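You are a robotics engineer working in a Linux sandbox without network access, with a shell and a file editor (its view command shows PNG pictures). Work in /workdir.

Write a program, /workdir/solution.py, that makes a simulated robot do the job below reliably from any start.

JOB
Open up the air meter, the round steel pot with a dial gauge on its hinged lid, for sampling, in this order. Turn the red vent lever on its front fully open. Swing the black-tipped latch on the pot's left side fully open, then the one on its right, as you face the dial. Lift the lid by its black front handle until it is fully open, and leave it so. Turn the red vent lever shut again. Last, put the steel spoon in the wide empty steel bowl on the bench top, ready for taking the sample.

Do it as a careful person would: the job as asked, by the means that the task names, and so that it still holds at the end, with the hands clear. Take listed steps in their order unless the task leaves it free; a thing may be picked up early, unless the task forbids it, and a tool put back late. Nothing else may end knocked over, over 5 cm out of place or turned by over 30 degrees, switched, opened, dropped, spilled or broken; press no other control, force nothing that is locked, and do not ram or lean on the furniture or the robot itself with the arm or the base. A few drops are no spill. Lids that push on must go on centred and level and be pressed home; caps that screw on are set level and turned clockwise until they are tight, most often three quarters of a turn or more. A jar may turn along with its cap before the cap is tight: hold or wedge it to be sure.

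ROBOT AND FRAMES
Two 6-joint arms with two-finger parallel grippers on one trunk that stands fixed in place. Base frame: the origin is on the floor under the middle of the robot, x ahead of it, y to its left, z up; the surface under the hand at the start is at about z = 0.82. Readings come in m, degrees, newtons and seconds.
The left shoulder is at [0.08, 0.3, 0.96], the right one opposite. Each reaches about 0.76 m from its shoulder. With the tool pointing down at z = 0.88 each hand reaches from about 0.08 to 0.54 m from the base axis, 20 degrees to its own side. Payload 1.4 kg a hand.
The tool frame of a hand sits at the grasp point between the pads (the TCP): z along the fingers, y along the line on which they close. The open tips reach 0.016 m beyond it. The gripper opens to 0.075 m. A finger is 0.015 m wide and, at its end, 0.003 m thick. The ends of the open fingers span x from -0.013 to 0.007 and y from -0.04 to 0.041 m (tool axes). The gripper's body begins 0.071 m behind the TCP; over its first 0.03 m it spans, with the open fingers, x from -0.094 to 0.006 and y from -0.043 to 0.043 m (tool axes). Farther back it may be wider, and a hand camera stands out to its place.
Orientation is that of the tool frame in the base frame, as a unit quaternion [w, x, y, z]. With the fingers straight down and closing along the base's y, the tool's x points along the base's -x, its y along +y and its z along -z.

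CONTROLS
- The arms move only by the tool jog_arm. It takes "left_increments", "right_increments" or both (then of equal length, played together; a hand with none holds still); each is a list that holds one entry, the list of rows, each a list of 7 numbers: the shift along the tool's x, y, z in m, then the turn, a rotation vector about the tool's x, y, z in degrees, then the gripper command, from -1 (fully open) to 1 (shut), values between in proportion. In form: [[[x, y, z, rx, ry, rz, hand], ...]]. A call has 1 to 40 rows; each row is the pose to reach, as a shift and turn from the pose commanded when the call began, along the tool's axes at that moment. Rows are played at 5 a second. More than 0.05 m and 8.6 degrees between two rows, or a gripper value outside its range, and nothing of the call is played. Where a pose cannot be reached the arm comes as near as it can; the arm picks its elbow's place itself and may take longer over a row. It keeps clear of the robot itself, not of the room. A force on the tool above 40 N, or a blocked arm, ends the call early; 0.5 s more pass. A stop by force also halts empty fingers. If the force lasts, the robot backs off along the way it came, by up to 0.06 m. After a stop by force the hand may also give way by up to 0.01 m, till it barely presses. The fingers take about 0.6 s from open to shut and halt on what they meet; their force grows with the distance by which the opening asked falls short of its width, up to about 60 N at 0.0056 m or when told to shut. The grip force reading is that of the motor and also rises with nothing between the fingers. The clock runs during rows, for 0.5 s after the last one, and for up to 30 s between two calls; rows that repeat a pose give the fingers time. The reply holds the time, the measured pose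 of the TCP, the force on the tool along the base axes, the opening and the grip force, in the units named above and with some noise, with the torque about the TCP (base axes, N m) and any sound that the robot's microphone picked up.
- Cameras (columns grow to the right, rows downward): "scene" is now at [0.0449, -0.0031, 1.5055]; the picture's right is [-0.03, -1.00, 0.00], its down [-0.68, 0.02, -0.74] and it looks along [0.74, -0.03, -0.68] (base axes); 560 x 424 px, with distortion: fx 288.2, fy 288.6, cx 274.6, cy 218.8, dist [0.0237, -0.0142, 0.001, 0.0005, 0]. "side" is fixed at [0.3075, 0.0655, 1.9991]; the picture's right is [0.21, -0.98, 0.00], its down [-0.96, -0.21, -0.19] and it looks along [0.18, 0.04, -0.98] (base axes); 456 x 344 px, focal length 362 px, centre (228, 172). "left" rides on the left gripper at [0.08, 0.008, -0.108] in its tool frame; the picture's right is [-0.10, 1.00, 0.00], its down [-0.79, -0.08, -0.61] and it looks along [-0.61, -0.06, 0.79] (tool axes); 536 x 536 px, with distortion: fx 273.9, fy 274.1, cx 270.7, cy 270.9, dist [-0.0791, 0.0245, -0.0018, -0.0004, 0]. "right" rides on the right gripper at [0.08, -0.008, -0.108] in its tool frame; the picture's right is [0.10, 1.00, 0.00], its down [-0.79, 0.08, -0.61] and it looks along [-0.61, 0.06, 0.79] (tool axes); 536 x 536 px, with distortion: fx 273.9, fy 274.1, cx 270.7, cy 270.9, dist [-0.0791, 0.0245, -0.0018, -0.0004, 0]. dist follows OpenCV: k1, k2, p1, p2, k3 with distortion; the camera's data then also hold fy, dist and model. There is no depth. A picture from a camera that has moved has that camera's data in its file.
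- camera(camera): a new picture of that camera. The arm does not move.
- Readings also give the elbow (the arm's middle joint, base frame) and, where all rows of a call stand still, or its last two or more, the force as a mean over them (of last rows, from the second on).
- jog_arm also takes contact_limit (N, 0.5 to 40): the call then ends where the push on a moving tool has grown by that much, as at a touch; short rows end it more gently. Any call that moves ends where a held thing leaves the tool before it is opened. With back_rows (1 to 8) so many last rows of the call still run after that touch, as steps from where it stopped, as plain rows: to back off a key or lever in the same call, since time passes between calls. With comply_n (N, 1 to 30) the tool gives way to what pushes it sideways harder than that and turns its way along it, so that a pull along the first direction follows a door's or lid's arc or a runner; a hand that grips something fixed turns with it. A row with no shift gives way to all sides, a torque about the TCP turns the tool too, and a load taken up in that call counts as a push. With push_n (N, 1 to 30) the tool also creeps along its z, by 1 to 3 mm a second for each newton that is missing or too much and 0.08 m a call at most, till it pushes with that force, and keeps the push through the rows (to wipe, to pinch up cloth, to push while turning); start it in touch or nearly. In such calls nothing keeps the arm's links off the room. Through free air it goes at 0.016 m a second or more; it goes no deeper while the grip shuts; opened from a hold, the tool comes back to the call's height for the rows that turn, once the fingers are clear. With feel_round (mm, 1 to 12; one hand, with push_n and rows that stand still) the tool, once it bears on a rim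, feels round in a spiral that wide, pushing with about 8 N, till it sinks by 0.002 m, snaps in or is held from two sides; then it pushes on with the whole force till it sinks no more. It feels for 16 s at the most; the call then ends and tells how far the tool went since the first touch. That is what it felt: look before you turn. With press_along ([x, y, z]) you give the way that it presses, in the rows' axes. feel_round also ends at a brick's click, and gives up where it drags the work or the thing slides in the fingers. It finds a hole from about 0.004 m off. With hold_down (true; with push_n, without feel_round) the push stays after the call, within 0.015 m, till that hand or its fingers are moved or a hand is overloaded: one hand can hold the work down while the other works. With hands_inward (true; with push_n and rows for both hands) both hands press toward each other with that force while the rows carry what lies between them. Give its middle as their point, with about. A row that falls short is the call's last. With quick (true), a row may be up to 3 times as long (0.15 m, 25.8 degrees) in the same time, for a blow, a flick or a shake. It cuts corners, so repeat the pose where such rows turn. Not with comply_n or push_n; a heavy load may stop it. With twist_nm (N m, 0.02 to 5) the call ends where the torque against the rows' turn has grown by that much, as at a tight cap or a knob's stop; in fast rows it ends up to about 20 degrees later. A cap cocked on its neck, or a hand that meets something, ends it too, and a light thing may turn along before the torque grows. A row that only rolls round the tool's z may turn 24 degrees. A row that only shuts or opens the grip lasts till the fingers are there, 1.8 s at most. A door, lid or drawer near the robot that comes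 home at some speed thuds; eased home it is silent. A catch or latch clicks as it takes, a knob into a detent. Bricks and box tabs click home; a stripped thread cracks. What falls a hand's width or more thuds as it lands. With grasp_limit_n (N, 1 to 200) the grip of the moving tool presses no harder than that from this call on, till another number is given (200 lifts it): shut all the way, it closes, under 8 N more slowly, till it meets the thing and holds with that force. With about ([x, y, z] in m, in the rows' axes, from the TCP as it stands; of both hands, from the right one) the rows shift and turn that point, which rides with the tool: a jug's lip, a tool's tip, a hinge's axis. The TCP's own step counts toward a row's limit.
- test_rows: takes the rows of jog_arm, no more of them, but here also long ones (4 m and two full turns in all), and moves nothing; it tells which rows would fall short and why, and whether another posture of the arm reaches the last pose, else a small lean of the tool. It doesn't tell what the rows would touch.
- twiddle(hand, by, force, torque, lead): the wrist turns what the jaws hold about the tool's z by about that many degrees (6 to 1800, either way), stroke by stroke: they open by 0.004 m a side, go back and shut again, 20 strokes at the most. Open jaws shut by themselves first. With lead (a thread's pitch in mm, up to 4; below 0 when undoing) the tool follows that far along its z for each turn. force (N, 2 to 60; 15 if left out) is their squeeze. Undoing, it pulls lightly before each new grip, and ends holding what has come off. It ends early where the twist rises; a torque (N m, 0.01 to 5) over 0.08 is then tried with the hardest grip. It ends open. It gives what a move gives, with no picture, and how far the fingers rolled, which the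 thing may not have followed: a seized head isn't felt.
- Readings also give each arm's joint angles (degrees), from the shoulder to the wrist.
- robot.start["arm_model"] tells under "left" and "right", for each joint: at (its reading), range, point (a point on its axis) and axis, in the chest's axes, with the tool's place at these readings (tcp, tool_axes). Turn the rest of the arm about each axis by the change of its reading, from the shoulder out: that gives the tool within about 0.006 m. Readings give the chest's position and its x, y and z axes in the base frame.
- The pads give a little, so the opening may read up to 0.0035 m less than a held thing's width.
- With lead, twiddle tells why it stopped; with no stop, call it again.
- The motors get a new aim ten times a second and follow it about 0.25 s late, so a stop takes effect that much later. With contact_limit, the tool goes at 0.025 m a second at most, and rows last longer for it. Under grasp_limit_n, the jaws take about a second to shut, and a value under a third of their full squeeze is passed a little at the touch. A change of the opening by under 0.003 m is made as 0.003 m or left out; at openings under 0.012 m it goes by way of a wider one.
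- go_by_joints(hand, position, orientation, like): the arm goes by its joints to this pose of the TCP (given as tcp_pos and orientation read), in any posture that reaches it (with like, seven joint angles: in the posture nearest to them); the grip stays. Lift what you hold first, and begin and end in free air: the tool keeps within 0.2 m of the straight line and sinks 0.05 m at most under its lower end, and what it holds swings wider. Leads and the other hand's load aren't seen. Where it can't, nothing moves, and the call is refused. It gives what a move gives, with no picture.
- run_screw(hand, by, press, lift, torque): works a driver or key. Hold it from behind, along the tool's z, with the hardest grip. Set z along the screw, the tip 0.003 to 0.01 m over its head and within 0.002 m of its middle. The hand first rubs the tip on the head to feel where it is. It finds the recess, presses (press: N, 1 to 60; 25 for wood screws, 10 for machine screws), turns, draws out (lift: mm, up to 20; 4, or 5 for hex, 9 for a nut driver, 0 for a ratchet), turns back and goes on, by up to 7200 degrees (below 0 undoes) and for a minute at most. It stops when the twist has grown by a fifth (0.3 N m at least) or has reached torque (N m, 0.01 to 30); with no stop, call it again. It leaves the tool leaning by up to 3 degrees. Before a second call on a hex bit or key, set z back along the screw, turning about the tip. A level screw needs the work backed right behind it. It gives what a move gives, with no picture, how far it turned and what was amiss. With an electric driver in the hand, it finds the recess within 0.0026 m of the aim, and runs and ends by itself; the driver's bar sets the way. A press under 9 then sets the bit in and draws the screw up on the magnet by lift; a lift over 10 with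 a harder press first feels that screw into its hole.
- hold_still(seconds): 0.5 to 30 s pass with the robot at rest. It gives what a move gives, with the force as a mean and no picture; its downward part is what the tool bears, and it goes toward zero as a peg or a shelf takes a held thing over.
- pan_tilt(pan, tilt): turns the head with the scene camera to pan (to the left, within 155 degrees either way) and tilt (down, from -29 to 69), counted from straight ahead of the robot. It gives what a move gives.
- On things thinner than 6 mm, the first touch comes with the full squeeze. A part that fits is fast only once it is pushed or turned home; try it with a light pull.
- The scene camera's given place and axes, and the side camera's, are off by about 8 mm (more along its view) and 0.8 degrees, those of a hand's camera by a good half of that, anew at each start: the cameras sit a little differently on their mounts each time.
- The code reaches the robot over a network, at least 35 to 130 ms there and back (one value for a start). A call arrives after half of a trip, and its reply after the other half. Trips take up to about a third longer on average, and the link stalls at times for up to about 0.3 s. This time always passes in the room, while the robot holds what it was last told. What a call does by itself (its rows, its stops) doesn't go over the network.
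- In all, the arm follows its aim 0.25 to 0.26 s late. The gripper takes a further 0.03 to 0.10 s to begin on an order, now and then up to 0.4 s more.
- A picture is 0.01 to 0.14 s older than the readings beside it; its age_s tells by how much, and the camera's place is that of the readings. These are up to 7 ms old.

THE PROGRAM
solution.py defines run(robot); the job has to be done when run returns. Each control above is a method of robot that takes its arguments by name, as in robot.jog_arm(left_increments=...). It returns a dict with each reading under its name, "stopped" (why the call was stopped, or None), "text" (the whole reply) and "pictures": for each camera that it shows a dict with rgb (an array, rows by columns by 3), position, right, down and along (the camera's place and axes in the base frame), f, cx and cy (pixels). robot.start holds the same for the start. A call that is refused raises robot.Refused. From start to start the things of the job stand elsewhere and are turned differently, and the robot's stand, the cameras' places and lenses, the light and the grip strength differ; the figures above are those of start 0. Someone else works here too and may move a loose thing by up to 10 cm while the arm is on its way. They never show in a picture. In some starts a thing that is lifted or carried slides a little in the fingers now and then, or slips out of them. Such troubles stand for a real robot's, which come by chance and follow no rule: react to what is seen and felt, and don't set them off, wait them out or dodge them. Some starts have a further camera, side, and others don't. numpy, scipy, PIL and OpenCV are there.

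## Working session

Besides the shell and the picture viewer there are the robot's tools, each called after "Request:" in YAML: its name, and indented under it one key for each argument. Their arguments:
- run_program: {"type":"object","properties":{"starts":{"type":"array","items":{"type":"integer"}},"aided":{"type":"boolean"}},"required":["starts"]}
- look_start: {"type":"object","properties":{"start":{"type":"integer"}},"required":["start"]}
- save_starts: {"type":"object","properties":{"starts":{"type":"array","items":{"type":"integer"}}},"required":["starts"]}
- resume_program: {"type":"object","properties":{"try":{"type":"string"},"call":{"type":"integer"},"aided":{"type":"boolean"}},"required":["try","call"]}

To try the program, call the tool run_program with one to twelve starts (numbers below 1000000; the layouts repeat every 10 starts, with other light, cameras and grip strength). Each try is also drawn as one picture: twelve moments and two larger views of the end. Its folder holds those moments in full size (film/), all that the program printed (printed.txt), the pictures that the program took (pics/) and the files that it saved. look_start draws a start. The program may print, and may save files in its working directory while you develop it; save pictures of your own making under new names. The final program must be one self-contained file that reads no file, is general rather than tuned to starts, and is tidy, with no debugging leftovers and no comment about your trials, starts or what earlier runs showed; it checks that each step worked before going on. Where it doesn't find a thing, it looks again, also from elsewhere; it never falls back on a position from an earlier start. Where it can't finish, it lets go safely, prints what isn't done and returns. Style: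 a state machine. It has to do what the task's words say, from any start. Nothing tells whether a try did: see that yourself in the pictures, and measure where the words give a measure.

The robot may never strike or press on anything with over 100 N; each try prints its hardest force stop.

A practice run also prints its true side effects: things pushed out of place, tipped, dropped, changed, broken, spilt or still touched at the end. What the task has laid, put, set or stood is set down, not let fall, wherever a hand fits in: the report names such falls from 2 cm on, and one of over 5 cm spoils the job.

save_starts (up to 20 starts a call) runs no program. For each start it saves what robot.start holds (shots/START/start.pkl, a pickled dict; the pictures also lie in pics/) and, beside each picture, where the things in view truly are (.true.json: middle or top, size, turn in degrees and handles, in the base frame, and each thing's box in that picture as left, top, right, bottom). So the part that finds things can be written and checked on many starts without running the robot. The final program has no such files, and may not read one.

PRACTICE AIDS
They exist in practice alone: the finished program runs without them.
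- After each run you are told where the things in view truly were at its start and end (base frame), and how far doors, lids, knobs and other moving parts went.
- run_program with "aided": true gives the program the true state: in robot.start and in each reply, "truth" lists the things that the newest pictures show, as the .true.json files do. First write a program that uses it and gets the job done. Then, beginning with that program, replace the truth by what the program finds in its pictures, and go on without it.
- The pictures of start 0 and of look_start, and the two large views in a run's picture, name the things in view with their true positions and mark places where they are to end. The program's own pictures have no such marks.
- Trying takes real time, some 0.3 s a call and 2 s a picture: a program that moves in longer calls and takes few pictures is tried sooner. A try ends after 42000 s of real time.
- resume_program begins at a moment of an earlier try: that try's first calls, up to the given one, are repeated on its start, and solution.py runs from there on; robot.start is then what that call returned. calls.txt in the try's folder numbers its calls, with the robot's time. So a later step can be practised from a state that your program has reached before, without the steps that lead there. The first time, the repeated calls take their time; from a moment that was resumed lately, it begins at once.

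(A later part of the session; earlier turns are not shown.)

```bash
cd /workdir && cat src/i_spoon.py && cat dev/wrap.py && cat dev/ends.py dev/mt.sh dev/sp.sh dev/res.sh dev/show.sh
```

```text
# ---------------------------------------------------------------- ways to take and lay the spoon

# place: where on the bench the spoon is to be put down for a better grip; None if it goes to the bowl.
SpoonPlan = namedtuple("SpoonPlan", "merit arm grip place")
NO_PLAN = SpoonPlan(-np.inf, None, None, None)
LOOK_OPENING, SPOON_OPENING, RELEASE_OPENING = 0.05, 0.034, 0.02
SPOON_WIDTHS = (0.002, 0.015)
CARRY_HEIGHT, TURN_HEIGHT = BOWL_HEIGHT + 0.02, 0.015
TURN_COST = 6.3


def vantage(arm, point):
    """The merit, the arm and the posture for the nearest and steepest look that its hand can take at a point."""
    x, y, _ = point - apply(inv(arm.world.calibration.bench()), ARM_BASES[arm.hand])
    turn, pitch, away = grid((-20, 0, 20), range(40, 91, 5), np.arange(0.16, 0.4, 0.03))
    postures = arm.postures(pose(point) @ aim(np.degrees(np.arctan2(y, x)) + turn, pitch) @ shift(z=-away))
    room = arm.clearance(postures, arm.world.solids(LOOSE_THINGS), [finger_spheres(WIDEST)])
    merit = np.where((arm.slack(postures) > 5) & (room > 0.035),
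                     pitch / 60 - np.abs(away - 0.22) / 2 - np.abs(turn) / 200, -np.inf)
    return merit.max(), arm, postures[merit.argmax()]


def spoon_grips():
    """Tool poses in the spoon's frame, with the fingertips down on the bench, and how awkward each is."""
    along, lean, tilt, flip = grid((-0.055, -0.035, -0.015, 0.012), (-40, -25, -12, 0, 12, 25, 40),
                                   (-45, -36, -27, -14, 0, 14, 27, 36, 45), (0, 180))
    half_width, height = (np.interp(along, SPOON[:, X], SPOON[:, column]) for column in (Y, Z))
    grips = shift(along, 0, height) @ spin(X, lean) @ spin(Y, tilt) @ aim(flip, 90) @ shift(0.002)
    fingers = finger_spheres(0.006)
    grips = grips @ shift(z=-room_around(fingers[fingers[:, Z] > 0], grips, [BENCH]) / grips[:, Z, Z])
    bite = height - (2 * half_width + 0.003) * np.abs(np.tan(np.radians(lean)))
    sound = (bite > 0.001) & (room_around(fingers[fingers[:, Z] < -0.02], grips, [BENCH]) > 0.002)
    awkward = ((along + 0.02) / 0.07) ** 2 + (lean / 50) ** 2 + (tilt / 80) ** 2 + np.maximum(1 - bite / 0.005, 0)
    return grips[sound], awkward[sound]


def spoon_rests():
    """Poses of the spoon with one end on the bowl's floor and the other over the rim, and how awkward each is."""
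    head_up, off_centre, steeper, roll, higher = grid((0, 1), (0.056, 0.04), range(0, 31, 6), range(-75, 76, 15),
                                                      (0, 0.012))
    slope = np.degrees(np.arctan2(BOWL_HEIGHT, BOWL_RIM + off_centre)) + 2 + steeper
    height = BOWL_FLOOR + 0.003 + 0.004 * np.abs(np.sin(np.radians(roll))) + higher
    at_end = shift(off_centre, 0, height) @ spin(Y, slope) @ spin(X, roll) @ spin(Z, 180 * head_up)
    awkward = 2.5 * head_up + (0.056 - off_centre) / 0.02 + steeper / 25 + np.abs(roll) / 100 + higher / 0.01
    return at_end @ shift(-SPOON[head_up - 1, X], 0, -SPOON[head_up - 1, Z]), awkward


def way_down(tools, heights=np.linspace(0, CARRY_HEIGHT, 4)):
    """For each tool pose, those behind it on the fingers' line that lie so much higher."""
    return tools[..., None, :, :] @ shift(z=np.divide(heights, tools[..., Z, Z, None]))


def ease(arm, paths, opening):
    """How much room (up to 3) the joints, the arm and the fingers have along each of these paths."""
    solids = arm.world.solids_and_bowl()
    postures = arm.postures(paths)
    spare = arm.slack(postures).min(-1)
    usable = spare > 0
    by_arm = arm.clearance(postures[usable], solids + [BENCH]).min(-1)
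    by_fingers = room_around(finger_spheres(opening), paths[usable], solids).min(-1)
    merit = np.full(usable.shape, -np.inf)
    merit[usable] = np.where((by_arm < 0.006) | (by_fingers < 0.003), -np.inf,
                             np.minimum(spare[usable] / 18, 1) + np.minimum(by_arm / 0.025, 1)
                             + np.minimum(by_fingers / 0.012, 1) - np.abs(postures[usable][..., 4]).max(-1) / 150)
    return merit


def spoon_room(places, solids):
    return room_around(spoon_spheres(np.eye(4)), places, solids)


def crowding(paths, solids):
    """How close (1 is a touch) the spoon comes to the solids along each of these paths of its own."""
    return np.maximum(1 - spoon_room(paths, solids).min(-1) / 0.012, 0) ** 2


def best_release(arm, grip):
    """The best pose in which a tool with this grip on the spoon can leave it in the bowl, and its merit."""
    rests, awkward = spoon_rests()
    paths = np.stack([shift(z=CARRY_HEIGHT) @ rests @ grip, rests @ grip, rests @ grip @ STAND_OFF], 1)
    hand = np.vstack([finger_spheres(RELEASE_OPENING), np.add(LINK_SPHERES[-1], (0, 0, 0, 0.004))])
    room = room_around(hand, paths, [bowl_solid((0, 0, 0)), BENCH]).min(1)
    kept = np.argsort(np.where(room > 0.003, awkward - np.minimum(room / 0.012, 1), np.inf))[:max(np.sum(room > 0.003), 1)]
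    around = pose(arm.world.bowl) @ spin(Z, np.arange(0, 360, 15))
    paths = (around[:, None] @ paths[kept, None]).reshape(-1, 3, 4, 4)
    tried = np.argsort(arm.slack(arm.postures(paths)).min(1) < 4, kind="stable")[:60]
    lowered = shift(z=np.linspace(0.03, CARRY_HEIGHT, 5)) @ paths[tried, 1, None] @ inv(grip)
    merit = (ease(arm, paths[tried], RELEASE_OPENING) - awkward[kept[tried // len(around)]]
             - crowding(lowered, arm.world.solids()))
    return paths[tried[merit.argmax()], 1], merit.max()


def taking_merit(arm, places, grips):
    """How well the spoon, at each of these places, can be taken up with each of these grips."""
    paths = way_down(places[..., None, :, :] @ grips)
    merit = ease(arm, paths, SPOON_OPENING)
    lifted = (paths @ inv(grips)[:, None])[merit > -np.inf, 1:]
    merit[merit > -np.inf] -= crowding(lifted, arm.world.solids_and_bowl())
    return merit


def better(*plans):
    return max(plans, key=lambda plan: plan.merit)


def plan_directly(arm):
    """The grip with the most room, both where the spoon lies and in the bowl."""
    grips, awkward = spoon_grips()
    taking = taking_merit(arm, arm.world.spoon, grips) - awkward
    plan = NO_PLAN
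    for k in np.argsort(-taking)[:40]:
        if taking[k] + 2.7 > plan.merit:
            plan = better(plan, SpoonPlan(taking[k] + best_release(arm, grips[k])[1], arm, grips[k], None))
    return plan


def plan_with_turns(arm):
    """The first step of the best way into the bowl on which the spoon may be put down and taken anew twice."""
    steps = (0, -0.04, 0.04, -0.08, 0.08)
    x, y, turn = (np.outer(move, np.linspace(0, 1, 7)) for move in grid(steps, steps, np.r_[0:180:15, -165:0:15]))
    moves = shift(x, y) @ arm.world.spoon @ spin(Z, turn)
    crowded = crowding(moves[:, 1:, None], arm.world.solids_and_bowl())
    from_edge = apply(moves[:, -1], SPOON[3:])[..., X].min(1) - BENCH_FRONT
    kept = np.union1d(0, np.flatnonzero((crowded[:, -1] == 0) & (from_edge > 0.02)))
    moves, hindered = moves[kept], crowded[kept].max(1) > 0.25

    grips, awkward = spoon_grips()
    into_bowl = np.array([best_release(arm, grip)[1] for grip in grips])
    at_place = np.array([taking_merit(arm, place, grips) for place in moves[:, -1]])
    held = into_bowl - awkward
    for _ in range(2):
        put_down = at_place + (at_place + held).max(1, keepdims=True) - TURN_COST
        held = np.maximum(into_bowl, put_down.max(0)) - awkward
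    merit = np.where(hindered[:, None], -np.inf, at_place[0] - awkward + put_down)

    for move, grip in zip(*np.unravel_index(np.argsort(-merit, axis=None)[:200], merit.shape)):
        if merit[move, grip] + ease(arm, moves[None, move] @ grips[grip], SPOON_WIDTHS[1])[0] > -np.inf:
            return SpoonPlan(merit[move, grip], arm, grips[grip], moves[move, -1])
    return NO_PLAN


def plan_spoon(arms, may_turn):
    plan = better(*map(plan_directly, arms))
    if plan.merit < 3.5 and may_turn:
        plan = better(plan, *map(plan_with_turns, arms))
    if plan is NO_PLAN:
        raise Setback("no arm can take the spoon to the bowl")
    return plan


"""dev wrapper: logs every call and key perception results"""
import sys, pickle, time, traceback
sys.path.insert(0,'/workdir')
import numpy as np, core
np.set_printoptions(precision=3,suppress=True,linewidth=220)
import builtins
_out=None
def print(*a):
    global _out
    _out=_out or open('trace.txt','w'); builtins.print(*a,file=_out,flush=True)
    if a and not str(a[0]).startswith((' ','#')): builtins.print(*a)
core.print=print
class Spy:
    def __init__(s,r): s._r=r; s.start=r.start; s.Refused=r.Refused; s.log=[]; s.world=None
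    def __getattr__(s,name):
        def call(**kw):
            try: d=getattr(s._r,name)(**kw)
            except s.Refused as e:
                s.log.append((name,kw,str(e))); print(f'#{len(s.log)} {name} REFUSED {e}'); raise
            s.log.append((name,kw,d)); st=[f.name for f in traceback.extract_stack() if f.filename.endswith('core.py')]
            st=[f for f in st if f not in('run','play','pass_postures','work','sweep','follow')][-1:]
            o=f'#{len(s.log)} {"/".join(st)}'
            h=kw.get('hand') or next((k[:-11] for k in kw if k.endswith('_increments')),None)
            if h and s.world:
                a=s.world.arms[h]; old=s.world.readings; s.world.readings=d; R=a.reading(); T=a.tool(); s.world.readings=old
                C=a.command@core.from_twist(np.array(kw[h+'_increments'][0][-1][:6])) if name=='jog_arm' else a.command
                B=s.world.calibration.bench()[:3,:3].T
                f=lambda v:'['+' '.join('%.0f'%x for x in v)+']'
                o+=f" {h[0]} t{d['time']} p{f(T[:3,3]*1000)} e{f(B@(R-C)[:3,3]*1000)} r{f(B@core.to_twist(R@np.linalg.inv(C))[3:])} F{f(B@d[h+'_wrist_force'])} gap{d[h+'_finger_gap']*1000:.1f}/{d[h+'_grip_force']:.0f}"
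            if d.get('truth'): o+=' T '+' '.join(f"{t['now']}" if 'now' in t else f"{t['name'][-5:]}={t['centre']}/{t['yaw']}/{t['tilt']}" for t in d['truth'] if t['name'].split('meter ')[-1] in WATCH)
            if d.get('stopped'): o+=' STOP '+d['stopped']
            ex={k:v for k,v in d.items() if not k.startswith(('left_','right_','chest','head','stop','text','time','truth','pictures','taken','left joints','right joints'))}
            print(o,ex or '')
            return d
        return call
WATCH=['petcock','left clamp','right clamp','lid']
from_=lambda T:None if T is None else f'{(T[:2,3]*1000).round()} {core.to_twist(T)[5]:.0f}'
def trace(owner,name,fmt):
    f=getattr(owner,name,None)
    if f is None: return
    def g(*a,**k):
        t=time.process_time(); r=f(*a,**k); o=fmt(r,*a)
        if o: print(f'   {name} {o} ({time.process_time()-t:.1f}s)')
        return r
    setattr(owner,name,g)
tw=lambda T:f'{(core.to_twist(T)[:3]*1000).round(1)} {core.to_twist(T)[3:].round(1)}'
trace(core,'refind_meter',lambda r,v,a,p,g,*_:f'{r[0].score:.2f} {p} {a[p]}->{r[1]} {tw(r[0].sight@np.linalg.inv(g))}')
trace(core,'search_meter',lambda r,*a:f'{r.score:.2f}')
trace(core,'fit_fingers',lambda r,v,h,g:f'{r.score:.2f} {tw(r.sight@np.linalg.inv(g))}')
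trace(core,'choose_way',lambda r,w,p,hd,g,arms:len(arms)==1 and f'{p} {r.arm.hand} {r.number} {r.arm.postures(r.tool(w.angles[p])).round()} {r.arm.postures(r.tool(g)).round()}')
trace(core.Calibration,'update',lambda r,c,h,rd,m,f:f'{c.state[:4].round(4)} {c.errors(h).round(1)} left {tw(np.linalg.inv(m)@f.sight@c.tool(h,rd))}')
trace(core,'search_bowl',lambda r,*a:f'{r.score:.2f} {from_(r.place)}')
trace(core,'search_spoon',lambda r,*a:f'{r.score:.2f} {from_(r.place)}')
trace(core,'search_spoon_in_bowl',lambda r,*a:f'{r.score:.2f} {from_(r.place)}')
def gname(g):
    z=-g[:3,2]; p=g[:3,3]+z*(0.008-g[2,3])/z[2]
    return 's%.0f lean%.0f tilt%.0f f%d'%(p[0]*1000,np.degrees(np.arctan2(-z[1],z[2])),np.degrees(np.arcsin(z[0])),g[0,0]>0)
trace(core,'plan_spoon',lambda r,*a:f'{r.merit:.1f} {r.arm.hand} {gname(r.grip)} {from_(r.place)}')
STATES=[n for n in vars(core.Job) if n.startswith(('find_','open_v','open_le','open_r','open_lid','shut_','take_spoon','turn_spoon','lay_','check_m','check_b','inspect_','recover'))]
class P(pickle.Pickler):
    def persistent_id(s,o): return 'robot' if isinstance(o,Spy) else None
def snapping(name):
    f=getattr(core.Job,name)
    def g(job):
        n=len(job.robot.log); print(f' == {name} after {n}')
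        if 'spoon' in name: WATCH[:]=['sampling spoon']
        with open(f'snap_{name}_{n}.pkl','wb') as o: P(o).dump(job)
        return f(job)
    g.__name__=name; setattr(core.Job,name,g)
for n in STATES: snapping(n)
def load_snap(path,robot):
    u=pickle.Unpickler(open(path,'rb')); u.persistent_load=lambda i:robot; old=u.load()
    job=core.Job(robot)
    for a,b in [(old,job),(old.world,job.world)]+list(zip(old.arms,job.arms)):
        for k,v in vars(b).items():
            if k not in vars(a): setattr(a,k,v)
    return old
def run(robot,body=None,snap=None,state=None):
    spy=Spy(robot)
    try:
        if snap:
            import os; spy.start,log=pickle.load(open(os.path.dirname(snap)+'/log.pkl','rb')); n=int(snap[:-4].split('_')[-1]); spy.log=log[:n]
            job=load_snap(snap,spy); state=state or os.path.basename(snap)[5:].rsplit('_',1)[0]
        else: job=core.Job(spy)
        spy.world=job.world
        if state:
            def find_meter(): del job.find_meter; return getattr(job,state)
            job.find_meter=find_meter
        body(job) if body else job.run()
    finally:
        pickle.dump((spy.start,spy.log),open('log.pkl','wb'))
import sys,re,glob
for r in sorted(sum([glob.glob(f'/workdir/runs/{p}*/trace.txt') for p in sys.argv[2:]],[])):
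    t=open(r).read(); o=r.split('/')[-2][:3]+'s'+r.split('start')[1].split('/')[0]
    for part in t.split(' == ')[1:]:
        k={'open_v':0,'open_le':1,'open_r':2,'open_li':3,'shut':0}; key=next((x for x in k if part.startswith(x)),None)
        if key not in sys.argv[1].split(','): continue
        L=re.findall(r'lead .* F\[(.*?)\] gap\S+(?: T (.*?))? (STOP.*)?\n +asked (\S+) felt (\S+) pull (\S+)',part)
        o+=f' || '+' | '.join(f"{(T.split()[k[key]] if len(T.split())==4 else '?')} f{f} a{a} F{sum(float(x)**2 for x in F.split())**.5:.0f}{'!' if S else ''}" for F,T,S,a,f,p in L[-3:])
    print(o)
#!/bin/bash
# compact meter-stage summary: least fit score, grasp gaps, hardest pull and force per state
for r in /workdir/runs/$1*; do python3 - $r <<'P'
import sys,re,numpy as np
t=open(sys.argv[1]+'/trace.txt').read(); o=sys.argv[1].split('/')[-1]+' f'+'/'.join(re.findall(r'(?:fit_fingers|search_meter) 0(\S+)',t))
for part in t.split(' == ')[1:]:
    if not part.startswith(('open','shut')): continue
    sc=[float(x) for x in re.findall(r'refind_meter (\S+)',part)]; pull=[float(x) for x in re.findall(r'pull (\S+)',part)]
    F=[np.linalg.norm(list(map(float,x.split()))) for x in re.findall(r'lead .* F\[(.*?)\]',part)]
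    g=re.findall(r'grasp .*gap(\d+)',part)
    o+=f" | {part[5:8]} s{min(sc,default=0):.2f} g{'/'.join(g)} p{max(pull,default=0):.0f} F{max(F,default=0):.0f}"
print(o)
P
done
#!/bin/bash
# compact spoon-stage trace of runs matching $1
for r in /workdir/runs/$1*; do echo -n "$(basename $r): "
grep -E '==|plan_spoon|search_|^[a-z]|grasp|STOP' $r/trace.txt | sed -n '/_spoon/,$p' | sed -e 's/ ([0-9.]*s)//; s/  */ /g; s/\. / /g; s/\.\]/]/g; s/search_//; s/ after//; s/ t[0-9.]* p.*gap/ gap/; s/\] 0$/]/; s/_spoon//; s/\[ /[/g; s/spoon_in_bowl/in/; s/ T spoon=.*\/\(.*\) $/ tilt\1/' | cut -c1-150 | tr '\n' ';'; echo; done
#!/bin/bash
# usage: res.sh runs/NNN_startS/snap_x_N.pkl  -> writes a solution.py that resumes from that snapshot
cat > /workdir/solution.py <<F
import sys
sys.path.insert(0,'/workdir/dev')
import wrap
$2
def run(robot): wrap.run(robot,snap='/workdir/$1')
F
#!/bin/bash
# joins the lead lines; usage: show.sh run from to
awk '/^      asked/{printf " |%s", substr($0,7); next}{printf "\n%s", $0}' /workdir/runs/$1*/trace.txt | sed -e 's/ t[0-9.]* / /; s/\. / /g; s/  */ /g; s/\.\]/]/g' | awk -v a=${2:-0} -v b=${3:-9999} '/^#/{n=substr($1,2)+0} n>=a&&n<=b'
```

```bash
cd /workdir && cat src/d_kinematics.py src/c_things.py src/f_loose.py
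```

```text
# ---------------------------------------------------------------- arm model
# A posture holds six angles: base yaw, shoulder, elbow, wrist pitch, wrist yaw and roll.

ARM_BASES = {"left": (0.06, 0.3, 0.96), "right": (0.06, -0.3, 0.96)}
SHOULDER, UPPER_ARM, FOREARM, WRIST = 0.02, 0.264, (0.245, 0.06), 0.074
WRIST_TO_TOOL = shift(0.044, 0, 0.1663)
LOWEST = np.array([-148, -75, 32, -88, -84, -118])
HIGHEST = np.array([148, 118, 175, 88, 84, 118])
STRETCH = np.array([0, 0, 6, 0, 0, 0])  # how much straighter than planned the elbow may be sent
LEAST_BEND = np.radians(17)  # the force readings of a straighter arm mean nothing
STIFFNESS = np.array([80, 80, 80, 20, 12, 10])  # N m per radian
WIDEST = 0.075
ROBOT_BODY = [Box((-0.12, -0.42, 0.8), (0.17, 0.42, 0.895))]
ROBOT_BODY += [Cone((0, 0, -0.07), (0, 0, 0.04), 0.06, pose(base)) for base in ARM_BASES.values()]


def link_frames(hand, postures):
    """Poses of the upper arm, the forearm, the wrist and the tool in the robot's base frame."""
    yaw, shoulder, elbow, pitch, wag, roll = np.moveaxis(postures, -1, 0)
    upper = pose(ARM_BASES[hand]) @ spin(Z, yaw) @ shift(SHOULDER) @ spin(Y, shoulder)
    fore = upper @ shift(z=UPPER_ARM) @ spin(Y, elbow - 90)
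    wrist = fore @ shift(FOREARM[0], 0, FOREARM[1]) @ spin(Y, pitch)
    return upper, fore, wrist, wrist @ shift(WRIST) @ aim(wag, 0, roll) @ WRIST_TO_TOOL


def forward(hand, postures):
    return link_frames(hand, postures)[-1]


def inverse(hand, tools):
    """Postures for tool poses in the base frame; for one out of reach the elbow passes its end."""
    centre = (tools @ inv(WRIST_TO_TOOL))[..., :3, 3] - ARM_BASES[hand]
    yaw = np.degrees(np.arctan2(centre[..., Y], centre[..., X]))
    local = spin(Z, -yaw) @ tools
    wag = np.degrees(np.arcsin(np.clip(local[..., Y, Z], -1, 1)))
    dip = np.arctan2(-local[..., Z, Z], local[..., X, Z])
    rolled = np.swapaxes(spin(Y, np.degrees(dip)) @ aim(wag, 0), -1, -2) @ local
    roll = np.degrees(np.arctan2(rolled[..., Y, X], rolled[..., X, X]))
    out = norm(centre[..., :2], axis=-1) - SHOULDER - WRIST * np.cos(dip)
    up = centre[..., Z] + WRIST * np.sin(dip)
    fore = norm(FOREARM)
    cosine = (out ** 2 + up ** 2 - UPPER_ARM ** 2 - fore ** 2) / (2 * UPPER_ARM * fore)
    bend = np.arccos(np.clip(cosine, -1, np.cos(LEAST_BEND)))
    shoulder = np.arctan2(out, up) - np.arctan2(fore * np.sin(bend), UPPER_ARM + fore * np.cos(bend))
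    elbow = bend + np.arctan2(FOREARM[1], FOREARM[0])
    pitches = np.degrees([shoulder, elbow, dip - shoulder - elbow + np.pi / 2])
    return np.stack([yaw, *pitches, wag, roll], -1)


def slack(postures):
    """The least angle that is left to any joint's end."""
    return np.minimum(postures - LOWEST, HIGHEST - postures).min(-1)


def windup(hand, postures, forces):
    """How far the soft joints must be sent beyond these postures for the tool to exert these forces."""
    places = forward(hand, postures[:, None] + np.degrees(1e-4) * np.eye(7, 6))[..., :3, 3]
    levers = (places[:, :6] - places[:, 6:]) / 1e-4
    return np.degrees((levers * forces[:, None]).sum(-1) / STIFFNESS)


# Spheres (x, y, z, radius) that cover each link, in the frames of link_frames, and one finger (x, z, radius).
LINK_SPHERES = [
    [(0, 0, 0.2, 0.04), (0, 0, UPPER_ARM, 0.055)],
    [(0.05, 0, 0.05, 0.05)] + [(x, 0, 0.06, 0.036) for x in (0.1, 0.145, 0.19)],
    [(0, 0, 0, 0.046), (0.04, 0, 0.03, 0.04), (WRIST, 0, 0, 0.04), (WRIST, 0, 0.035, 0.038)],
    [(x, y, -0.082, 0.017) for x in (-0.008, -0.044, -0.08) for y in (-0.033, 0, 0.033)]
    + [(-0.044, 0, -0.12, 0.035), (0.082, 0, -0.118, 0.024)] + [(x, 0, -0.122, 0.01) for x in (0.005, 0.025, 0.045)],
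]
FINGER = ([(0.003, 0.013, 0.003), (-0.008, 0.011, 0.003), (0.003, 0, 0.003), (-0.016, 0, 0.003)]
          + [(x, -0.013, 0.004) for x in (0.002, -0.012, -0.026)]
          + [(x, -0.032, 0.008) for x in (-0.002, -0.016, -0.03, -0.044)]
          + [(x, -0.056, 0.013) for x in (-0.006, -0.033, -0.06, -0.086)])


def finger_spheres(gap):
    return np.array([(x, side * (gap / 2 + r - 0.001), z, r) for x, z, r in FINGER for side in (-1, 1)])


def arm_spheres(hand, postures, on_tool):
    """Centres and radii, in the base frame, of the arm's spheres and of further ones on its tool."""
    links = [np.array(link) for link in LINK_SPHERES[:-1]] + [np.vstack([LINK_SPHERES[-1], *on_tool])]
    centres = [apply(frame, link[:, :3]) for frame, link in zip(link_frames(hand, postures), links)]
    return np.concatenate(centres, -2), np.concatenate([link[:, 3] for link in links])


def room_around(spheres, frames, solids):
    """The least distance to the solids of spheres that ride on each of these frames."""
    return (distance(solids, apply(frames, spheres[:, :3])) - spheres[:, 3]).min(-1)


# ---------------------------------------------------------------- the things of the job

Hinge = namedtuple("Hinge", "pivot axis sense travel")
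HINGES = {
    "vent lever": Hinge((0, 0, 0.135), X, 1, 90),
    "left latch": Hinge((0, 0.118, 0.13), X, -1, 60),
    "right latch": Hinge((0, -0.118, 0.13), X, 1, 60),
    "lid": Hinge((0.133, 0, 0.235), Y, 1, 80),
}
LATCH_SIDES = {"left latch": 1, "right latch": -1}
BUTTON = np.array([-0.04, 0.065, 0.277])
HANDLE_X, HANDLE_Z = -0.158, 0.233
BENCH_HEIGHT, BENCH_FRONT = 0.82, -0.18
BOWL_FOOT, BOWL_RIM, BOWL_FLOOR, BOWL_HEIGHT = 0.067, 0.0875, 0.006, 0.081
# The spoon as it lies, from the handle's end to the head's tip: x, half its width, its height.
SPOON = np.array([(-94.5, 3, 3), (-90, 5.5, 3), (-75, 6.2, 3), (-50, 5.8, 5), (-26, 4, 8.5), (0, 2.3, 13),
                  (24, 2.3, 16.5), (33, 2.5, 14), (39, 13, 13), (48, 18, 13), (60, 19.5, 13), (75, 17, 13),
                  (88, 10.5, 13), (94.5, 2, 13)]) / 1000
SPOON_NECK = 0.033


def swing(part, angle):
    """How a hinged part is moved from its shut place at this angle."""
    hinge = HINGES[part]
    return pose(hinge.pivot) @ spin(hinge.axis, hinge.sense * np.asarray(angle)) @ inv(pose(hinge.pivot))


def grip_solids(part, angle):
    """The piece of a hinged part that a hand takes."""
    frame = swing(part, angle)
    if part == "vent lever":
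        return [Box((-0.147, -0.0073, 0.132), (-0.141, 0.0073, 0.2105), frame, RED, 1.5)]
    if part in LATCH_SIDES:
        side = LATCH_SIDES[part]
        return [Box((-0.007, side * 0.1365, 0.217), (0.007, side * 0.158, 0.239), frame, DARK, 1.5)]
    bar = Cone((HANDLE_X, -0.032, HANDLE_Z), (HANDLE_X, 0.032, HANDLE_Z), 0.006, frame, DARK, 1, (0, 12, 0))
    return [bar] + [Cone((-0.15, y, HANDLE_Z), (-0.12, y, HANDLE_Z), 0.006, frame, DARK, 1, (0, 6, 0))
                    for y in (-0.04, 0.04)]


def body_solids(part, angle):
    """The rest of a hinged part."""
    frame = swing(part, angle)
    if part == "vent lever":
        return [Cone((-0.14, 0, 0.135), (-0.11, 0, 0.135), 0.011)]
    if part in LATCH_SIDES:
        side = LATCH_SIDES[part]
        return [Box((-0.011, side * 0.129, 0.126), (0.011, side * 0.135, 0.247), frame, ANY, 0.7),
                Box((-0.011, side * 0.115, 0.247), (0.011, side * 0.135, 0.252), frame)]
    return [
        Cone((0, 0, 0.221), (0, 0, 0.2455), 0.1245, frame, ANY, 0.5, (0, 3, 64)),  # rim
        Cone((0, 0, 0.245), (0, 0, 0.275), (0.11, 0.04), frame),  # dome
        Cone((0, 0, 0.275), (0, 0, 0.371), 0.04, frame, ANY, 0.5, (0, 6, 20)),  # air chamber
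        Cone((-0.055, 0, 0.345), (-0.035, 0, 0.345), 0.0453, frame, ANY, 0.7, (32, 2, 0)),  # gauge
        Cone(BUTTON - (0, 0, 0.004), BUTTON + (0, 0, 0.002), 0.0103, frame, GREEN, 1.5, (14, 2, 14)),
        Cone((0.04, -0.06, 0.26), (0.04, -0.06, 0.385), 0.022, frame),  # pump
        Cone((0.04, -0.06, 0.365), (-0.06, -0.06, 0.418), 0.007, frame),  # pump lever
        Cone((-0.06, -0.06, 0.418), (-0.15, -0.06, 0.466), 0.012, frame, DARK, 1, (10, 8, 10)),
    ]


def pot_solids():
    arc = np.linspace(-0.732, 0.732, 15)
    rim = np.c_[-0.1105 * np.cos(arc), 0.1105 * np.sin(arc), np.zeros(15)]
    label = np.vstack([rim + (0, 0, 0.111), rim[::-1] + (0, 0, 0.041)])
    strokes = [(a, b, 1 if a[Z] == b[Z] else 6) for a, b in zip(label, np.roll(label, -1, axis=0))]
    return [Cone((0, 0, 0), (0, 0, 0.012), 0.1245, weight=0.5, samples=(48, 1, 48)),
            Cone((0, 0, 0.012), (0, 0, 0.2105), 0.1095, weight=0.5, samples=(0, 16, 0)),
            Cone((0, 0, 0.2105), (0, 0, 0.221), 0.1245, weight=0.5, samples=(64, 1, 0)),
            Drawing(strokes, BRIGHT)]


def meter_solids(angles, taken=None):
    """The whole meter with its parts at these angles, but for the grip of the part that is taken."""
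    solids = pot_solids()
    for part, angle in angles.items():
        solids += body_solids(part, angle) + (grip_solids(part, angle) if part != taken else [])
    return solids


def bowl_solid(centre):
    return Cup((0, 0, BOWL_FLOOR / 2), (0, 0, BOWL_HEIGHT), (BOWL_FOOT, BOWL_RIM), pose(centre), ANY, 1, (48, 4, 60))


def spoon_drawing():
    corners = np.vstack([SPOON, SPOON[::-1] * (1, -1, 1)])
    return Drawing([(a, b, int(norm(a - b) / 0.005) + 1) for a, b in zip(corners, np.roll(corners, -1, axis=0))], ANY)


def spoon_spheres(frame):
    x = np.linspace(-0.09, 0.082, 12)
    half_width, height = (np.interp(x, SPOON[:, X], SPOON[:, column]) for column in (Y, Z))
    return np.c_[apply(frame, np.c_[x, 0 * x, height]), np.maximum(half_width, 0.005)]


BENCH = Box((BENCH_FRONT, -2, -0.25), (0.65, 0.4, 0))
LOOSE_THINGS = Box((BENCH_FRONT - 0.02, -2, 0), (0.65, 0.4, BOWL_HEIGHT + 0.005))  # wherever they may be
HAMMER_STAND = [Cone((0, -0.65, 0), (0, -0.65, 0.045), 0.122),
                Box((-0.012, -0.8, 0), (0.012, -0.563, 0.7)),
                Box((-0.12, -0.75, 0.38), (0.06, -0.55, 0.7))]


# ---------------------------------------------------------------- seeing the bowl and the spoon

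Finding = namedtuple("Finding", "place score")
BOWL_SEEN, SPOON_SEEN, SPOON_FILLING = 0.42, 0.4, 0.035
CELL = 0.002
BENCH_CELLS = np.stack(np.meshgrid(np.arange(BENCH_FRONT - 0.04, 0.26, CELL), np.arange(-0.8, 0.38, CELL),
                                   0.0, indexing="ij"), -1)[:, :, 0]


def best_finding(findings):
    return max(findings, key=lambda finding: finding.score, default=Finding(None, 0.0))


def peaks(scores, places, count, apart):
    """Indices of the highest scores whose places lie apart from each other."""
    scores = scores.copy()
    for _ in range(count):
        if len(scores) and scores.max() > 0:
            yield scores.argmax()
            scores[norm(places - places[scores.argmax()], axis=-1) < apart] = 0


def slide_fit(view, sight, solid, place, turns):
    """Shift and turn a thing on the bench, in ever finer steps, until its outline suits the picture best."""
    eye = eye_of(sight @ place)
    rows = np.vstack(list(solid.outline(eye)))
    for scale in (1, 0.4):
        grain = view.grain(max(0.002 * scale * view.focal[0] / norm(eye), 0.5))
        steps = scale * np.linspace(-0.008, 0.008, 11)
        x, y, yaw = grid(steps, steps, scale * np.asarray(turns))
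        trials = place @ shift(x, y) @ spin(Z, yaw)
        scores = view.alignment(grain, sight @ trials, rows)
        place = trials[scores.argmax()]
    return Finding(place, scores.max())


def search_bowl(view, sight, solids):
    """The place, clear of these solids, whose outline is most like the bowl's."""
    eye, centres = eye_of(sight), BENCH_CELLS[::3, ::3].reshape(-1, 3)
    centres = centres[(centres[:, X] > BENCH_FRONT) & (distance(solids, centres) > BOWL_FOOT - 0.025)]
    centres = centres[(apply(sight, centres)[:, Z] > 0.05) & (norm(centres - eye, axis=1) < 4 * (eye[Z] - BOWL_HEIGHT))]
    bowl = bowl_solid((0, 0, 0))
    rim = bowl.outline(np.array([0.001, 0, 1]))[-1]
    grain = view.grain(max(0.002 * view.focal[0] / eye[Z], 0.8))
    votes = view.alignment(grain, sight @ shift(*centres.T), rim)
    return best_finding(slide_fit(view, sight, bowl, pose(centres[k]), [0]) for k in peaks(votes, centres, 6, 0.012))


def spoon_kernels(yaw):
    """Filters that weigh each side of the handle, and of the head, against the bench beside it."""
    steps = np.arange(-60, 61) * CELL
    x, y, _ = apply(spin(Z, -yaw), np.transpose(grid(steps, steps, 0.0))).T.reshape(3, len(steps), -1)
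    beside = np.maximum(np.abs(y) - np.interp(x, SPOON[:, X], SPOON[:, Y]), 0)
    outside = np.hypot(beside, np.maximum(np.abs(x) - SPOON[-1, X], 0))
    for is_head, side in itertools.product((False, True), (-1, 1)):
        piece = (x > SPOON_NECK) == is_head
        within = piece & (outside < 0.001) & (side * y > (0.007 if is_head else -1))
        band = piece & (outside > 0.009) & (outside < 0.022) & (side * y > 0)
        yield within / within.sum() - band / band.sum()


def bench_marks(view, sight):
    """For each cell of the bench, how much (0 to 1) its detail and hue set it off from the bare top."""
    cells = apply(sight, BENCH_CELLS + (0, 0, 0.009))
    pixels = view.project(cells).astype(np.float32)
    known = view.shows(pixels) & (cells[..., Z] > 0.03) & (BENCH_CELLS[..., X] > BENCH_FRONT + 0.004)
    known &= norm(cells, axis=-1) < 3.2 * eye_of(sight)[Z]
    if known.sum() < 1000:
        return np.zeros(known.shape, np.float32)

    def blurred(image, width):
        weights = np.float32(np.broadcast_to(known[..., None], image.shape))
        return cv2.GaussianBlur(image * weights, (0, 0), width) / (cv2.GaussianBlur(weights, (0, 0), width) + 1e-9)

    top = np.log(cv2.remap(view.rgb, pixels, None, cv2.INTER_LINEAR) + 10)
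    detail = blurred((blurred(top, 0.7) - blurred(top, 2)) ** 2, 0.8).mean(-1)
    colour = blurred(top, 1.5)
    hue = colour - colour.mean(-1, keepdims=True)
    off_hue = norm(hue - np.median(hue[known], axis=0), axis=-1)
    oddness = detail / (15 * np.median(detail[known]) + 1e-9) + (off_hue / (3.5 * np.median(off_hue[known]) + 1e-6)) ** 4
    return np.float32(np.where(known, oddness / (oddness + 1), 0.25))


def search_spoon(view, sight, solids):
    """The place, clear of these solids, where something of the spoon's shape stands out from the bench."""
    view.hide_solids(sight, solids)
    marks = bench_marks(view, sight)
    yaws, cells = np.arange(0, 360, 5), BENCH_CELLS.reshape(-1, 3)
    likeness = np.array([np.prod([np.maximum(cv2.filter2D(marks, -1, kernel), 0) for kernel in spoon_kernels(yaw)],
                                 axis=0).ravel() ** 0.25 for yaw in yaws])
    findings = []
    for k in peaks(likeness.max(0), cells, 4, 0.015):
        place = pose(cells[k]) @ spin(Z, yaws[likeness[:, k].argmax()])
        place, alignment = slide_fit(view, sight, spoon_drawing(), place, np.linspace(-5, 5, 9))
        print(f"      asked s {likeness[:, k].max():.2f} {alignment:.2f}")  # DEBUG
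        findings.append(Finding(place, (likeness[:, k].max() + alignment) / 2))
    return best_finding(findings)


def bowl_filling(view, sight, centre):
    """The share of the bowl's inside, but for its own edges, where something stands out from the smooth steel."""
    foot, rim = np.split(np.rint(view.project(apply(sight, bowl_solid(centre).corners()))).astype(np.int32), 2)
    inside = cv2.polylines(cv2.fillPoly(np.zeros_like(view.hidden), [rim], 1), [foot, rim], True, 0, 11) > view.hidden
    if inside.sum() < 1000:
        return 0.0
    light = np.log(view.rgb + 10)
    detail = cv2.GaussianBlur(light, (0, 0), 0.7) - cv2.GaussianBlur(light, (0, 0), 1.5)
    detail = cv2.GaussianBlur(detail ** 2, (0, 0), 0.8).mean(-1)[inside]
    return np.mean(detail > 25 * np.median(detail))
```

```bash
cd /workdir && ls runs | tr '\n' ' '; echo; python dev/ends.py open_li 011 012 014 ; echo; python dev/ends.py open_v,shut 011 012 014; echo; python dev/ends.py open_le,open_r 012 014; dev/show.sh 014_start23 | grep -n 'lead' | sed -n '20,60p' | cut -c1-190
```

```text
002_start0 003_start0 004_start0 005_start0 006_start0 007_start3 008_start0 009_start2 009_start3 010_start2 011_start2 012_start0 012_start3 012_start4 012_start6 013_start21 013_start23 013_start25 013_start27 013_start28 013_start29 014_start23 014_start28 014_start29 015_start23 016_start28 
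011s2
012s0 || 75.9 f76.0 a75.5 F8 | 80.0 f80.2 a81.0 F18 | 80.0 f80.2 a82.0 F31
012s3 || 78.3 f79.2 a79.5 F10 | 80.0 f81.5 a81.8 F24 | 80.0 f81.8 a83.2 F12!
012s4 || 78.6 f79.5 a79.5 F11 | 80.0 f81.5 a81.8 F23 | 80.0 f81.8 a83.2 F18
012s6 || 80.0 f79.8 a78.8 F13 | 80.0 f80.2 a81.8 F12 | 80.0 f80.2 a82.0 F15
014s23 || 74.5 f75.5 a75.0 F11 | 79.9 f80.8 a80.5 F15 | 80.0 f82.2 a82.5 F27
014s28 || 72.1 f73.5 a73.0 F9 | 77.3 f78.8 a78.5 F9 | 80.0 f81.5 a81.8 F21
014s29 || 70.5 f70.5 a69.8 F9 | 76.1 f76.0 a75.5 F13 | 80.0 f80.2 a81.0 F19

011s2
012s0 || 86.9 f89.0 a91.8 F8 | 90.0 f91.8 a96.3 F5 | 90.0 f92.0 a98.0 F7 || 16.3 f14.0 a12.0 F5 | -0.0 f-2.2 a-4.0 F5 | -0.0 f-3.2 a-8.6 F9
012s3 || 77.9 f80.0 a84.5 F8 | 89.7 f92.2 a96.3 F6 | 90.0 f92.5 a98.5 F7 || 14.2 f11.8 a10.2 F4 | -0.0 f-2.5 a-6.2 F6 | -0.0 f-3.0 a-8.8 F5
012s4 || 84.0 f86.8 a89.8 F2 | 90.0 f93.2 a96.3 F5 | 90.0 f93.5 a99.5 F3 || 1.5 f0.5 a-2.5 F7 | -0.0 f-1.8 a-6.3 F9 | -0.0 f-2.2 a-8.1 F9
012s6 || 85.9 f88.5 a91.8 F7 | 90.0 f93.0 a96.3 F7 | 90.0 f93.5 a99.3 F7 || 15.3 f12.8 a11.2 F7 | -0.0 f-2.5 a-5.2 F6 | -0.0 f-3.2 a-8.8 F9
014s23 || 85.1 f87.5 a90.8 F4 | 90.0 f93.0 a96.3 F2 | 90.0 f93.2 a99.3 F7 || 13.1 f11.0 a10.2 F10 | -0.0 f-2.2 a-6.3 F10 | -0.0 f-3.0 a-8.6 F13
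014s28 || 79.8 f83.5 a87.2 F5 | 88.4 f92.5 a96.3 F8 | 90.0 f93.8 a98.8 F7 || 7.1 f3.8 a2.2 F5 | -0.0 f-3.8 a-6.3 F8 | -0.0 f-4.2 a-10.1 F9
014s29 || 80.5 f83.8 a88.8 F8 | 88.7 f92.5 a96.3 F5 | 90.0 f93.5 a98.8 F4 || 1.9 f-1.8 a-2.8 F9 | -0.0 f-3.8 a-8.1 F8 | -0.0 f-4.2 a-10.1 F10

012s0 || 53.7 f52.2 a52.8 F5 | 60.0 f58.5 a64.2 F6 | 60.0 f58.5 a64.2 F5 || 49.4 f49.5 a51.2 F4 | 59.3 f59.8 a61.5 F4 | 60.0 f60.5 a64.2 F6
012s3 || 57.0 f55.8 a57.2 F3 | 60.0 f59.5 a64.2 F4 | 60.0 f59.8 a64.2 F6 || 56.4 f55.5 a56.5 F8 | 60.0 f59.8 a64.2 F13 | 60.0 f60.0 a64.2 F16
012s4 || 57.1 f55.2 a56.5 F3 | 60.0 f58.8 a64.2 F14 | 60.0 f58.8 a64.2 F6 || 57.1 f55.2 a55.8 F5 | 60.0 f58.5 a64.2 F9 | 60.0 f59.0 a64.2 F12
012s6 || 49.0 f49.0 a50.5 F3 | 59.5 f59.5 a61.0 F4 | 60.0 f60.2 a64.2 F6 || 50.8 f51.0 a52.8 F7 | 60.0 f60.5 a63.0 F6 | 60.0 f60.8 a64.7 F6
014s23 || 56.9 f56.2 a57.8 F9 | 60.0 f60.0 a64.2 F12 | 60.0 f60.0 a64.2 F6 || 56.8 f55.2 a55.8 F3 | 60.0 f59.2 a64.2 F20 | 60.0 f59.2 a64.2 F4
014s28 || 58.2 f56.8 a57.2 F1 | 60.0 f58.8 a64.2 F4 | 60.0 f59.0 a64.2 F3 || 56.0 f55.0 a55.5 F2 | 60.0 f59.5 a64.2 F7 | 60.0 f59.5 a64.2 F4
014s29 || 50.6 f50.8 a52.2 F1 | 60.0 f59.8 a62.8 F3 | 60.0 f60.2 a64.2 F4 || 53.4 f53.8 a55.2 F4 | 60.0 f60.2 a64.2 F7 | 60.0 f60.5 a64.5 F5
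101:#74 lead l p[-5 -155 227] e[-3 22 15] r[-6 -3 7] F[-14 9 0] gap29.1/51 T 90.0 60.0 2.3 -0.0 |asked 13.2 felt 5.5 pull 1.4 off [-1 -1 -2 -2 5 -2]
102:#75 lead l p[-5 -157 225] e[-0 34 25] r[-6 -5 10] F[-6 5 2] gap29.1/51 T 90.0 60.0 3.3 -0.0 |asked 15.5 felt 7.0 pull 3.5 off [-1 -1 -2 -2 6 -2]
103:#76 lead l p[-5 -163 223] e[2 42 36] r[-5 -6 11] F[-5 8 2] gap29.1/51 T 90.0 60.0 6.1 -0.0 |asked 17.0 felt 10.2 pull 5.7 off [-1 -1 -3 -2 5 -2]
104:#77 lead l p[-5 -183 211] e[5 35 38] r[1 -6 8] F[1 1 4] gap29.1/52 T 90.0 60.0 19.9 -0.0 |asked 20.2 felt 23.2 pull 7.4 off [-1 0 -3 -1 -1 -4]
105:#78 lead l p[-5 -198 196] e[2 23 36] r[0 -5 6] F[-5 7 3] gap29.1/51 T 90.0 60.0 32.1 -0.0 |asked 31.5 felt 35.2 pull 6.2 off [-1 -1 -3 0 -2 -3]
123:#91 lead l p[-2 -203 190] e[-4 -0 3] r[-1 0 -0] F[-5 4 0] gap47.5/28 T 90.0 60.0 45.3 -0.0 |asked 44.2 felt 43.8 pull -0.3 off [ 0 -1 -1 -1 0 -1]
124:#92 lead l p[-1 -212 172] e[-3 0 1] r[-1 0 0] F[-3 0 1] gap47.5/28 T 90.0 60.0 56.8 -0.0 |asked 55.8 felt 55.2 pull -0.5 off [ 0 0 0 -1 0 -1]
125:#93 lead l p[-1 -215 165] e[-3 2 8] r[-4 -1 2] F[-16 12 -1] gap47.7/28 T 90.0 60.0 60.0 -0.0 |asked 64.2 felt 59.2 pull -0.7 off [ 0 0 0 -3 1 0]
126:#94 lead l p[-1 -215 165] e[-2 4 14] r[-4 -2 2] F[-0 -2 4] gap47.5/28 T 90.0 60.0 60.0 -0.0 |asked 64.2 felt 59.2 pull 0.3 off [ 0 -1 0 -3 1 0]
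145:#107 lead l p[-163 -4 234] e[-1 -0 -28] r[0 4 -0] F[2 1 -6] gap11.8/32 T 90.0 60.0 60.0 -0.0 |asked 5.0 felt 0.2 pull -0.3 off [ 0 0 0 -3 0 0]
146:#108 lead l p[-163 -5 234] e[-1 -1 -48] r[1 8 -0] F[1 0 -8] gap11.8/32 T 90.0 60.0 60.0 -0.0 |asked 5.2 felt 0.5 pull 2.2 off [ 0 0 0 -4 0 0]
147:#109 lead l p[-162 -4 235] e[1 -1 -68] r[2 12 -0] F[-6 -1 -10] gap11.8/31 T 90.0 60.0 60.0 -0.0 |asked 5.5 felt 0.5 pull 4.8 off [ 0 -1 0 -4 0 0]
148:#110 lead l p[-163 -5 236] e[3 -2 -88] r[3 16 -0] F[-4 -0 -12] gap11.8/31 T 90.0 60.0 60.0 0.1 |asked 5.5 felt 0.8 pull 7.5 off [ 0 -1 0 -5 0 -1]
149:#111 lead l p[-162 -5 239] e[6 -3 -106] r[4 19 -0] F[-6 0 -15] gap11.8/31 T 90.0 60.0 60.0 0.4 |asked 5.8 felt 1.2 pull 10.1 off [ 1 -1 0 -5 0 -1]
150:#112 lead l p[-163 -5 252] e[10 -4 -113] r[5 21 -0] F[-2 0 -12] gap11.8/32 T 90.0 60.0 60.0 3.0 |asked 6.2 felt 4.0 pull 12.5 off [ 0 0 -1 -4 0 -1]
151:#113 lead l p[-159 -5 284] e[16 -5 -103] r[5 19 -0] F[-4 -0 -14] gap11.8/31 T 90.0 60.0 60.0 9.4 |asked 9.0 felt 10.2 pull 13.5 off [ 0 -1 -1 -2 0 -1]
152:#114 lead l p[-152 -5 317] e[18 -7 -91] r[5 16 -0] F[-4 -1 -12] gap11.8/32 T 90.0 60.0 60.0 16.2 |asked 15.2 felt 17.0 pull 12.4 off [ 0 0 -2 -2 0 0]
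153:#115 lead l p[-143 -5 342] e[15 -8 -83] r[4 15 -1] F[-5 1 -9] gap11.8/32 T 90.0 60.0 60.0 21.7 |asked 22.0 felt 22.2 pull 11.1 off [ 1 -1 -2 -3 0 0]
154:#116 lead l p[-132 -5 368] e[15 -8 -74] r[4 13 -1] F[-7 -2 -8] gap11.8/31 T 90.0 60.0 60.0 27.3 |asked 27.2 felt 27.8 pull 10.7 off [ 0 -1 -2 -3 0 0]
155:#117 lead l p[-118 -6 391] e[14 -9 -64] r[4 11 -1] F[-8 -0 -8] gap11.8/31 T 90.0 60.0 60.0 32.7 |asked 32.8 felt 33.0 pull 10.1 off [ 1 -1 -2 -2 0 0]
156:#118 lead l p[-102 -5 412] e[13 -10 -55] r[3 10 -1] F[-6 0 -3] gap11.8/32 T 90.0 60.0 60.0 37.9 |asked 38.0 felt 38.2 pull 9.6 off [ 1 -1 -1 -2 0 0]
157:#119 lead l p[-85 -5 432] e[11 -10 -46] r[3 8 -1] F[-11 -1 -7] gap11.8/32 T 90.0 60.0 60.0 43.1 |asked 43.2 felt 43.5 pull 9.2 off [ 1 -1 -1 -2 0 0]
158:#120 lead l p[-65 -6 451] e[8 -10 -36] r[3 6 -1] F[-8 -1 -6] gap11.8/32 T 90.0 60.0 60.0 48.4 |asked 48.5 felt 48.8 pull 8.7 off [ 1 -1 -1 -2 0 0]
159:#121 lead l p[-43 -5 468] e[6 -10 -25] r[2 4 -1] F[-7 -1 -5] gap11.8/31 T 90.0 60.0 60.0 53.7 |asked 53.8 felt 54.2 pull 8.3 off [ 1 -1 -1 -2 -1 0]
160:#122 lead l p[-21 -6 483] e[2 -10 -15] r[2 3 -1] F[-9 1 -5] gap11.8/32 T 90.0 60.0 60.0 59.0 |asked 59.2 felt 59.5 pull 7.7 off [ 1 -1 0 -2 -1 1]
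161:#123 lead l p[2 -6 496] e[-2 -9 -6] r[2 1 -1] F[-7 0 -4] gap11.8/31 T 90.0 60.0 60.0 64.1 |asked 64.5 felt 64.8 pull 7.2 off [ 1 -2 0 -1 -1 0]
162:#124 lead l p[27 -6 507] e[-5 -9 3] r[1 -0 -1] F[-13 -1 -4] gap11.8/31 T 90.0 60.0 60.0 69.4 |asked 69.8 felt 70.0 pull 6.8 off [ 1 -2 0 -1 -1 0]
163:#125 lead l p[53 -6 516] e[-8 -9 11] r[1 -2 -1] F[-11 1 -3] gap11.7/30 T 90.0 60.0 60.0 74.5 |asked 75.0 felt 75.5 pull 6.3 off [ 1 -3 0 -1 -1 0]
164:#126 lead l p[80 -6 522] e[-12 -8 18] r[1 -3 -1] F[-14 -1 -4] gap11.5/30 T 90.0 60.0 60.0 79.9 |asked 80.5 felt 80.8 pull 5.7 off [ 1 -4 1 -1 -1 0]
165:#127 lead l p[87 -7 525] e[-16 -9 21] r[2 -3 -2] F[-25 1 -9] gap10.9/27 T 90.0 60.0 60.0 80.0 |asked 82.5 felt 82.2 pull 5.3 off [ 2 -5 1 0 1 0]
185:#141 lead l p[-144 -43 147] e[-1 -2 2] r[4 -0 -0] F[1 -5 -1] gap16.5/51 T 76.2 60.0 60.0 80.0 |asked 72.0 felt 75.5 pull -0.3 off [-1 0 0 0 -1 0]
186:#142 lead l p[-144 -39 157] e[-1 -3 1] r[5 -0 -0] F[-3 -2 0] gap16.5/51 T 62.1 60.0 60.0 80.0 |asked 57.5 felt 61.0 pull -0.0 off [-2 0 0 0 -1 1]
187:#143 lead l p[-144 -32 167] e[-2 -4 1] r[4 -0 -1] F[-4 -5 3] gap16.3/51 T 46.7 60.0 60.0 80.0 |asked 43.0 felt 45.2 pull 0.3 off [-2 0 0 -1 -1 1]
188:#144 lead l p[-144 -21 176] e[-2 -4 3] r[3 -1 -1] F[-6 -4 3] gap16.3/51 T 30.6 60.0 60.0 80.0 |asked 27.2 felt 28.2 pull 0.3 off [-3 -1 0 -1 -1 2]
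189:#145 lead l p[-144 -8 181] e[-2 -3 5] r[3 -1 -1] F[-8 -3 6] gap16.3/51 T 13.1 60.0 60.0 80.0 |asked 10.2 felt 11.0 pull 0.2 off [-4 0 -1 0 -1 2]
190:#146 lead l p[-145 2 182] e[-2 -4 6] r[6 -2 -1] F[-7 -4 6] gap16.6/51 T -0.0 60.0 60.0 80.0 |asked -6.3 felt -2.2 pull 0.0 off [-4 -1 -1 1 -2 2]
191:#147 lead l p[-144 3 182] e[-2 -7 7] r[7 -2 -2] F[-10 -5 7] gap17.0/51 T -0.0 60.0 60.0 80.0 |asked -8.6 felt -3.0 pull 0.4 off [-4 0 0 1 -2 2]
```

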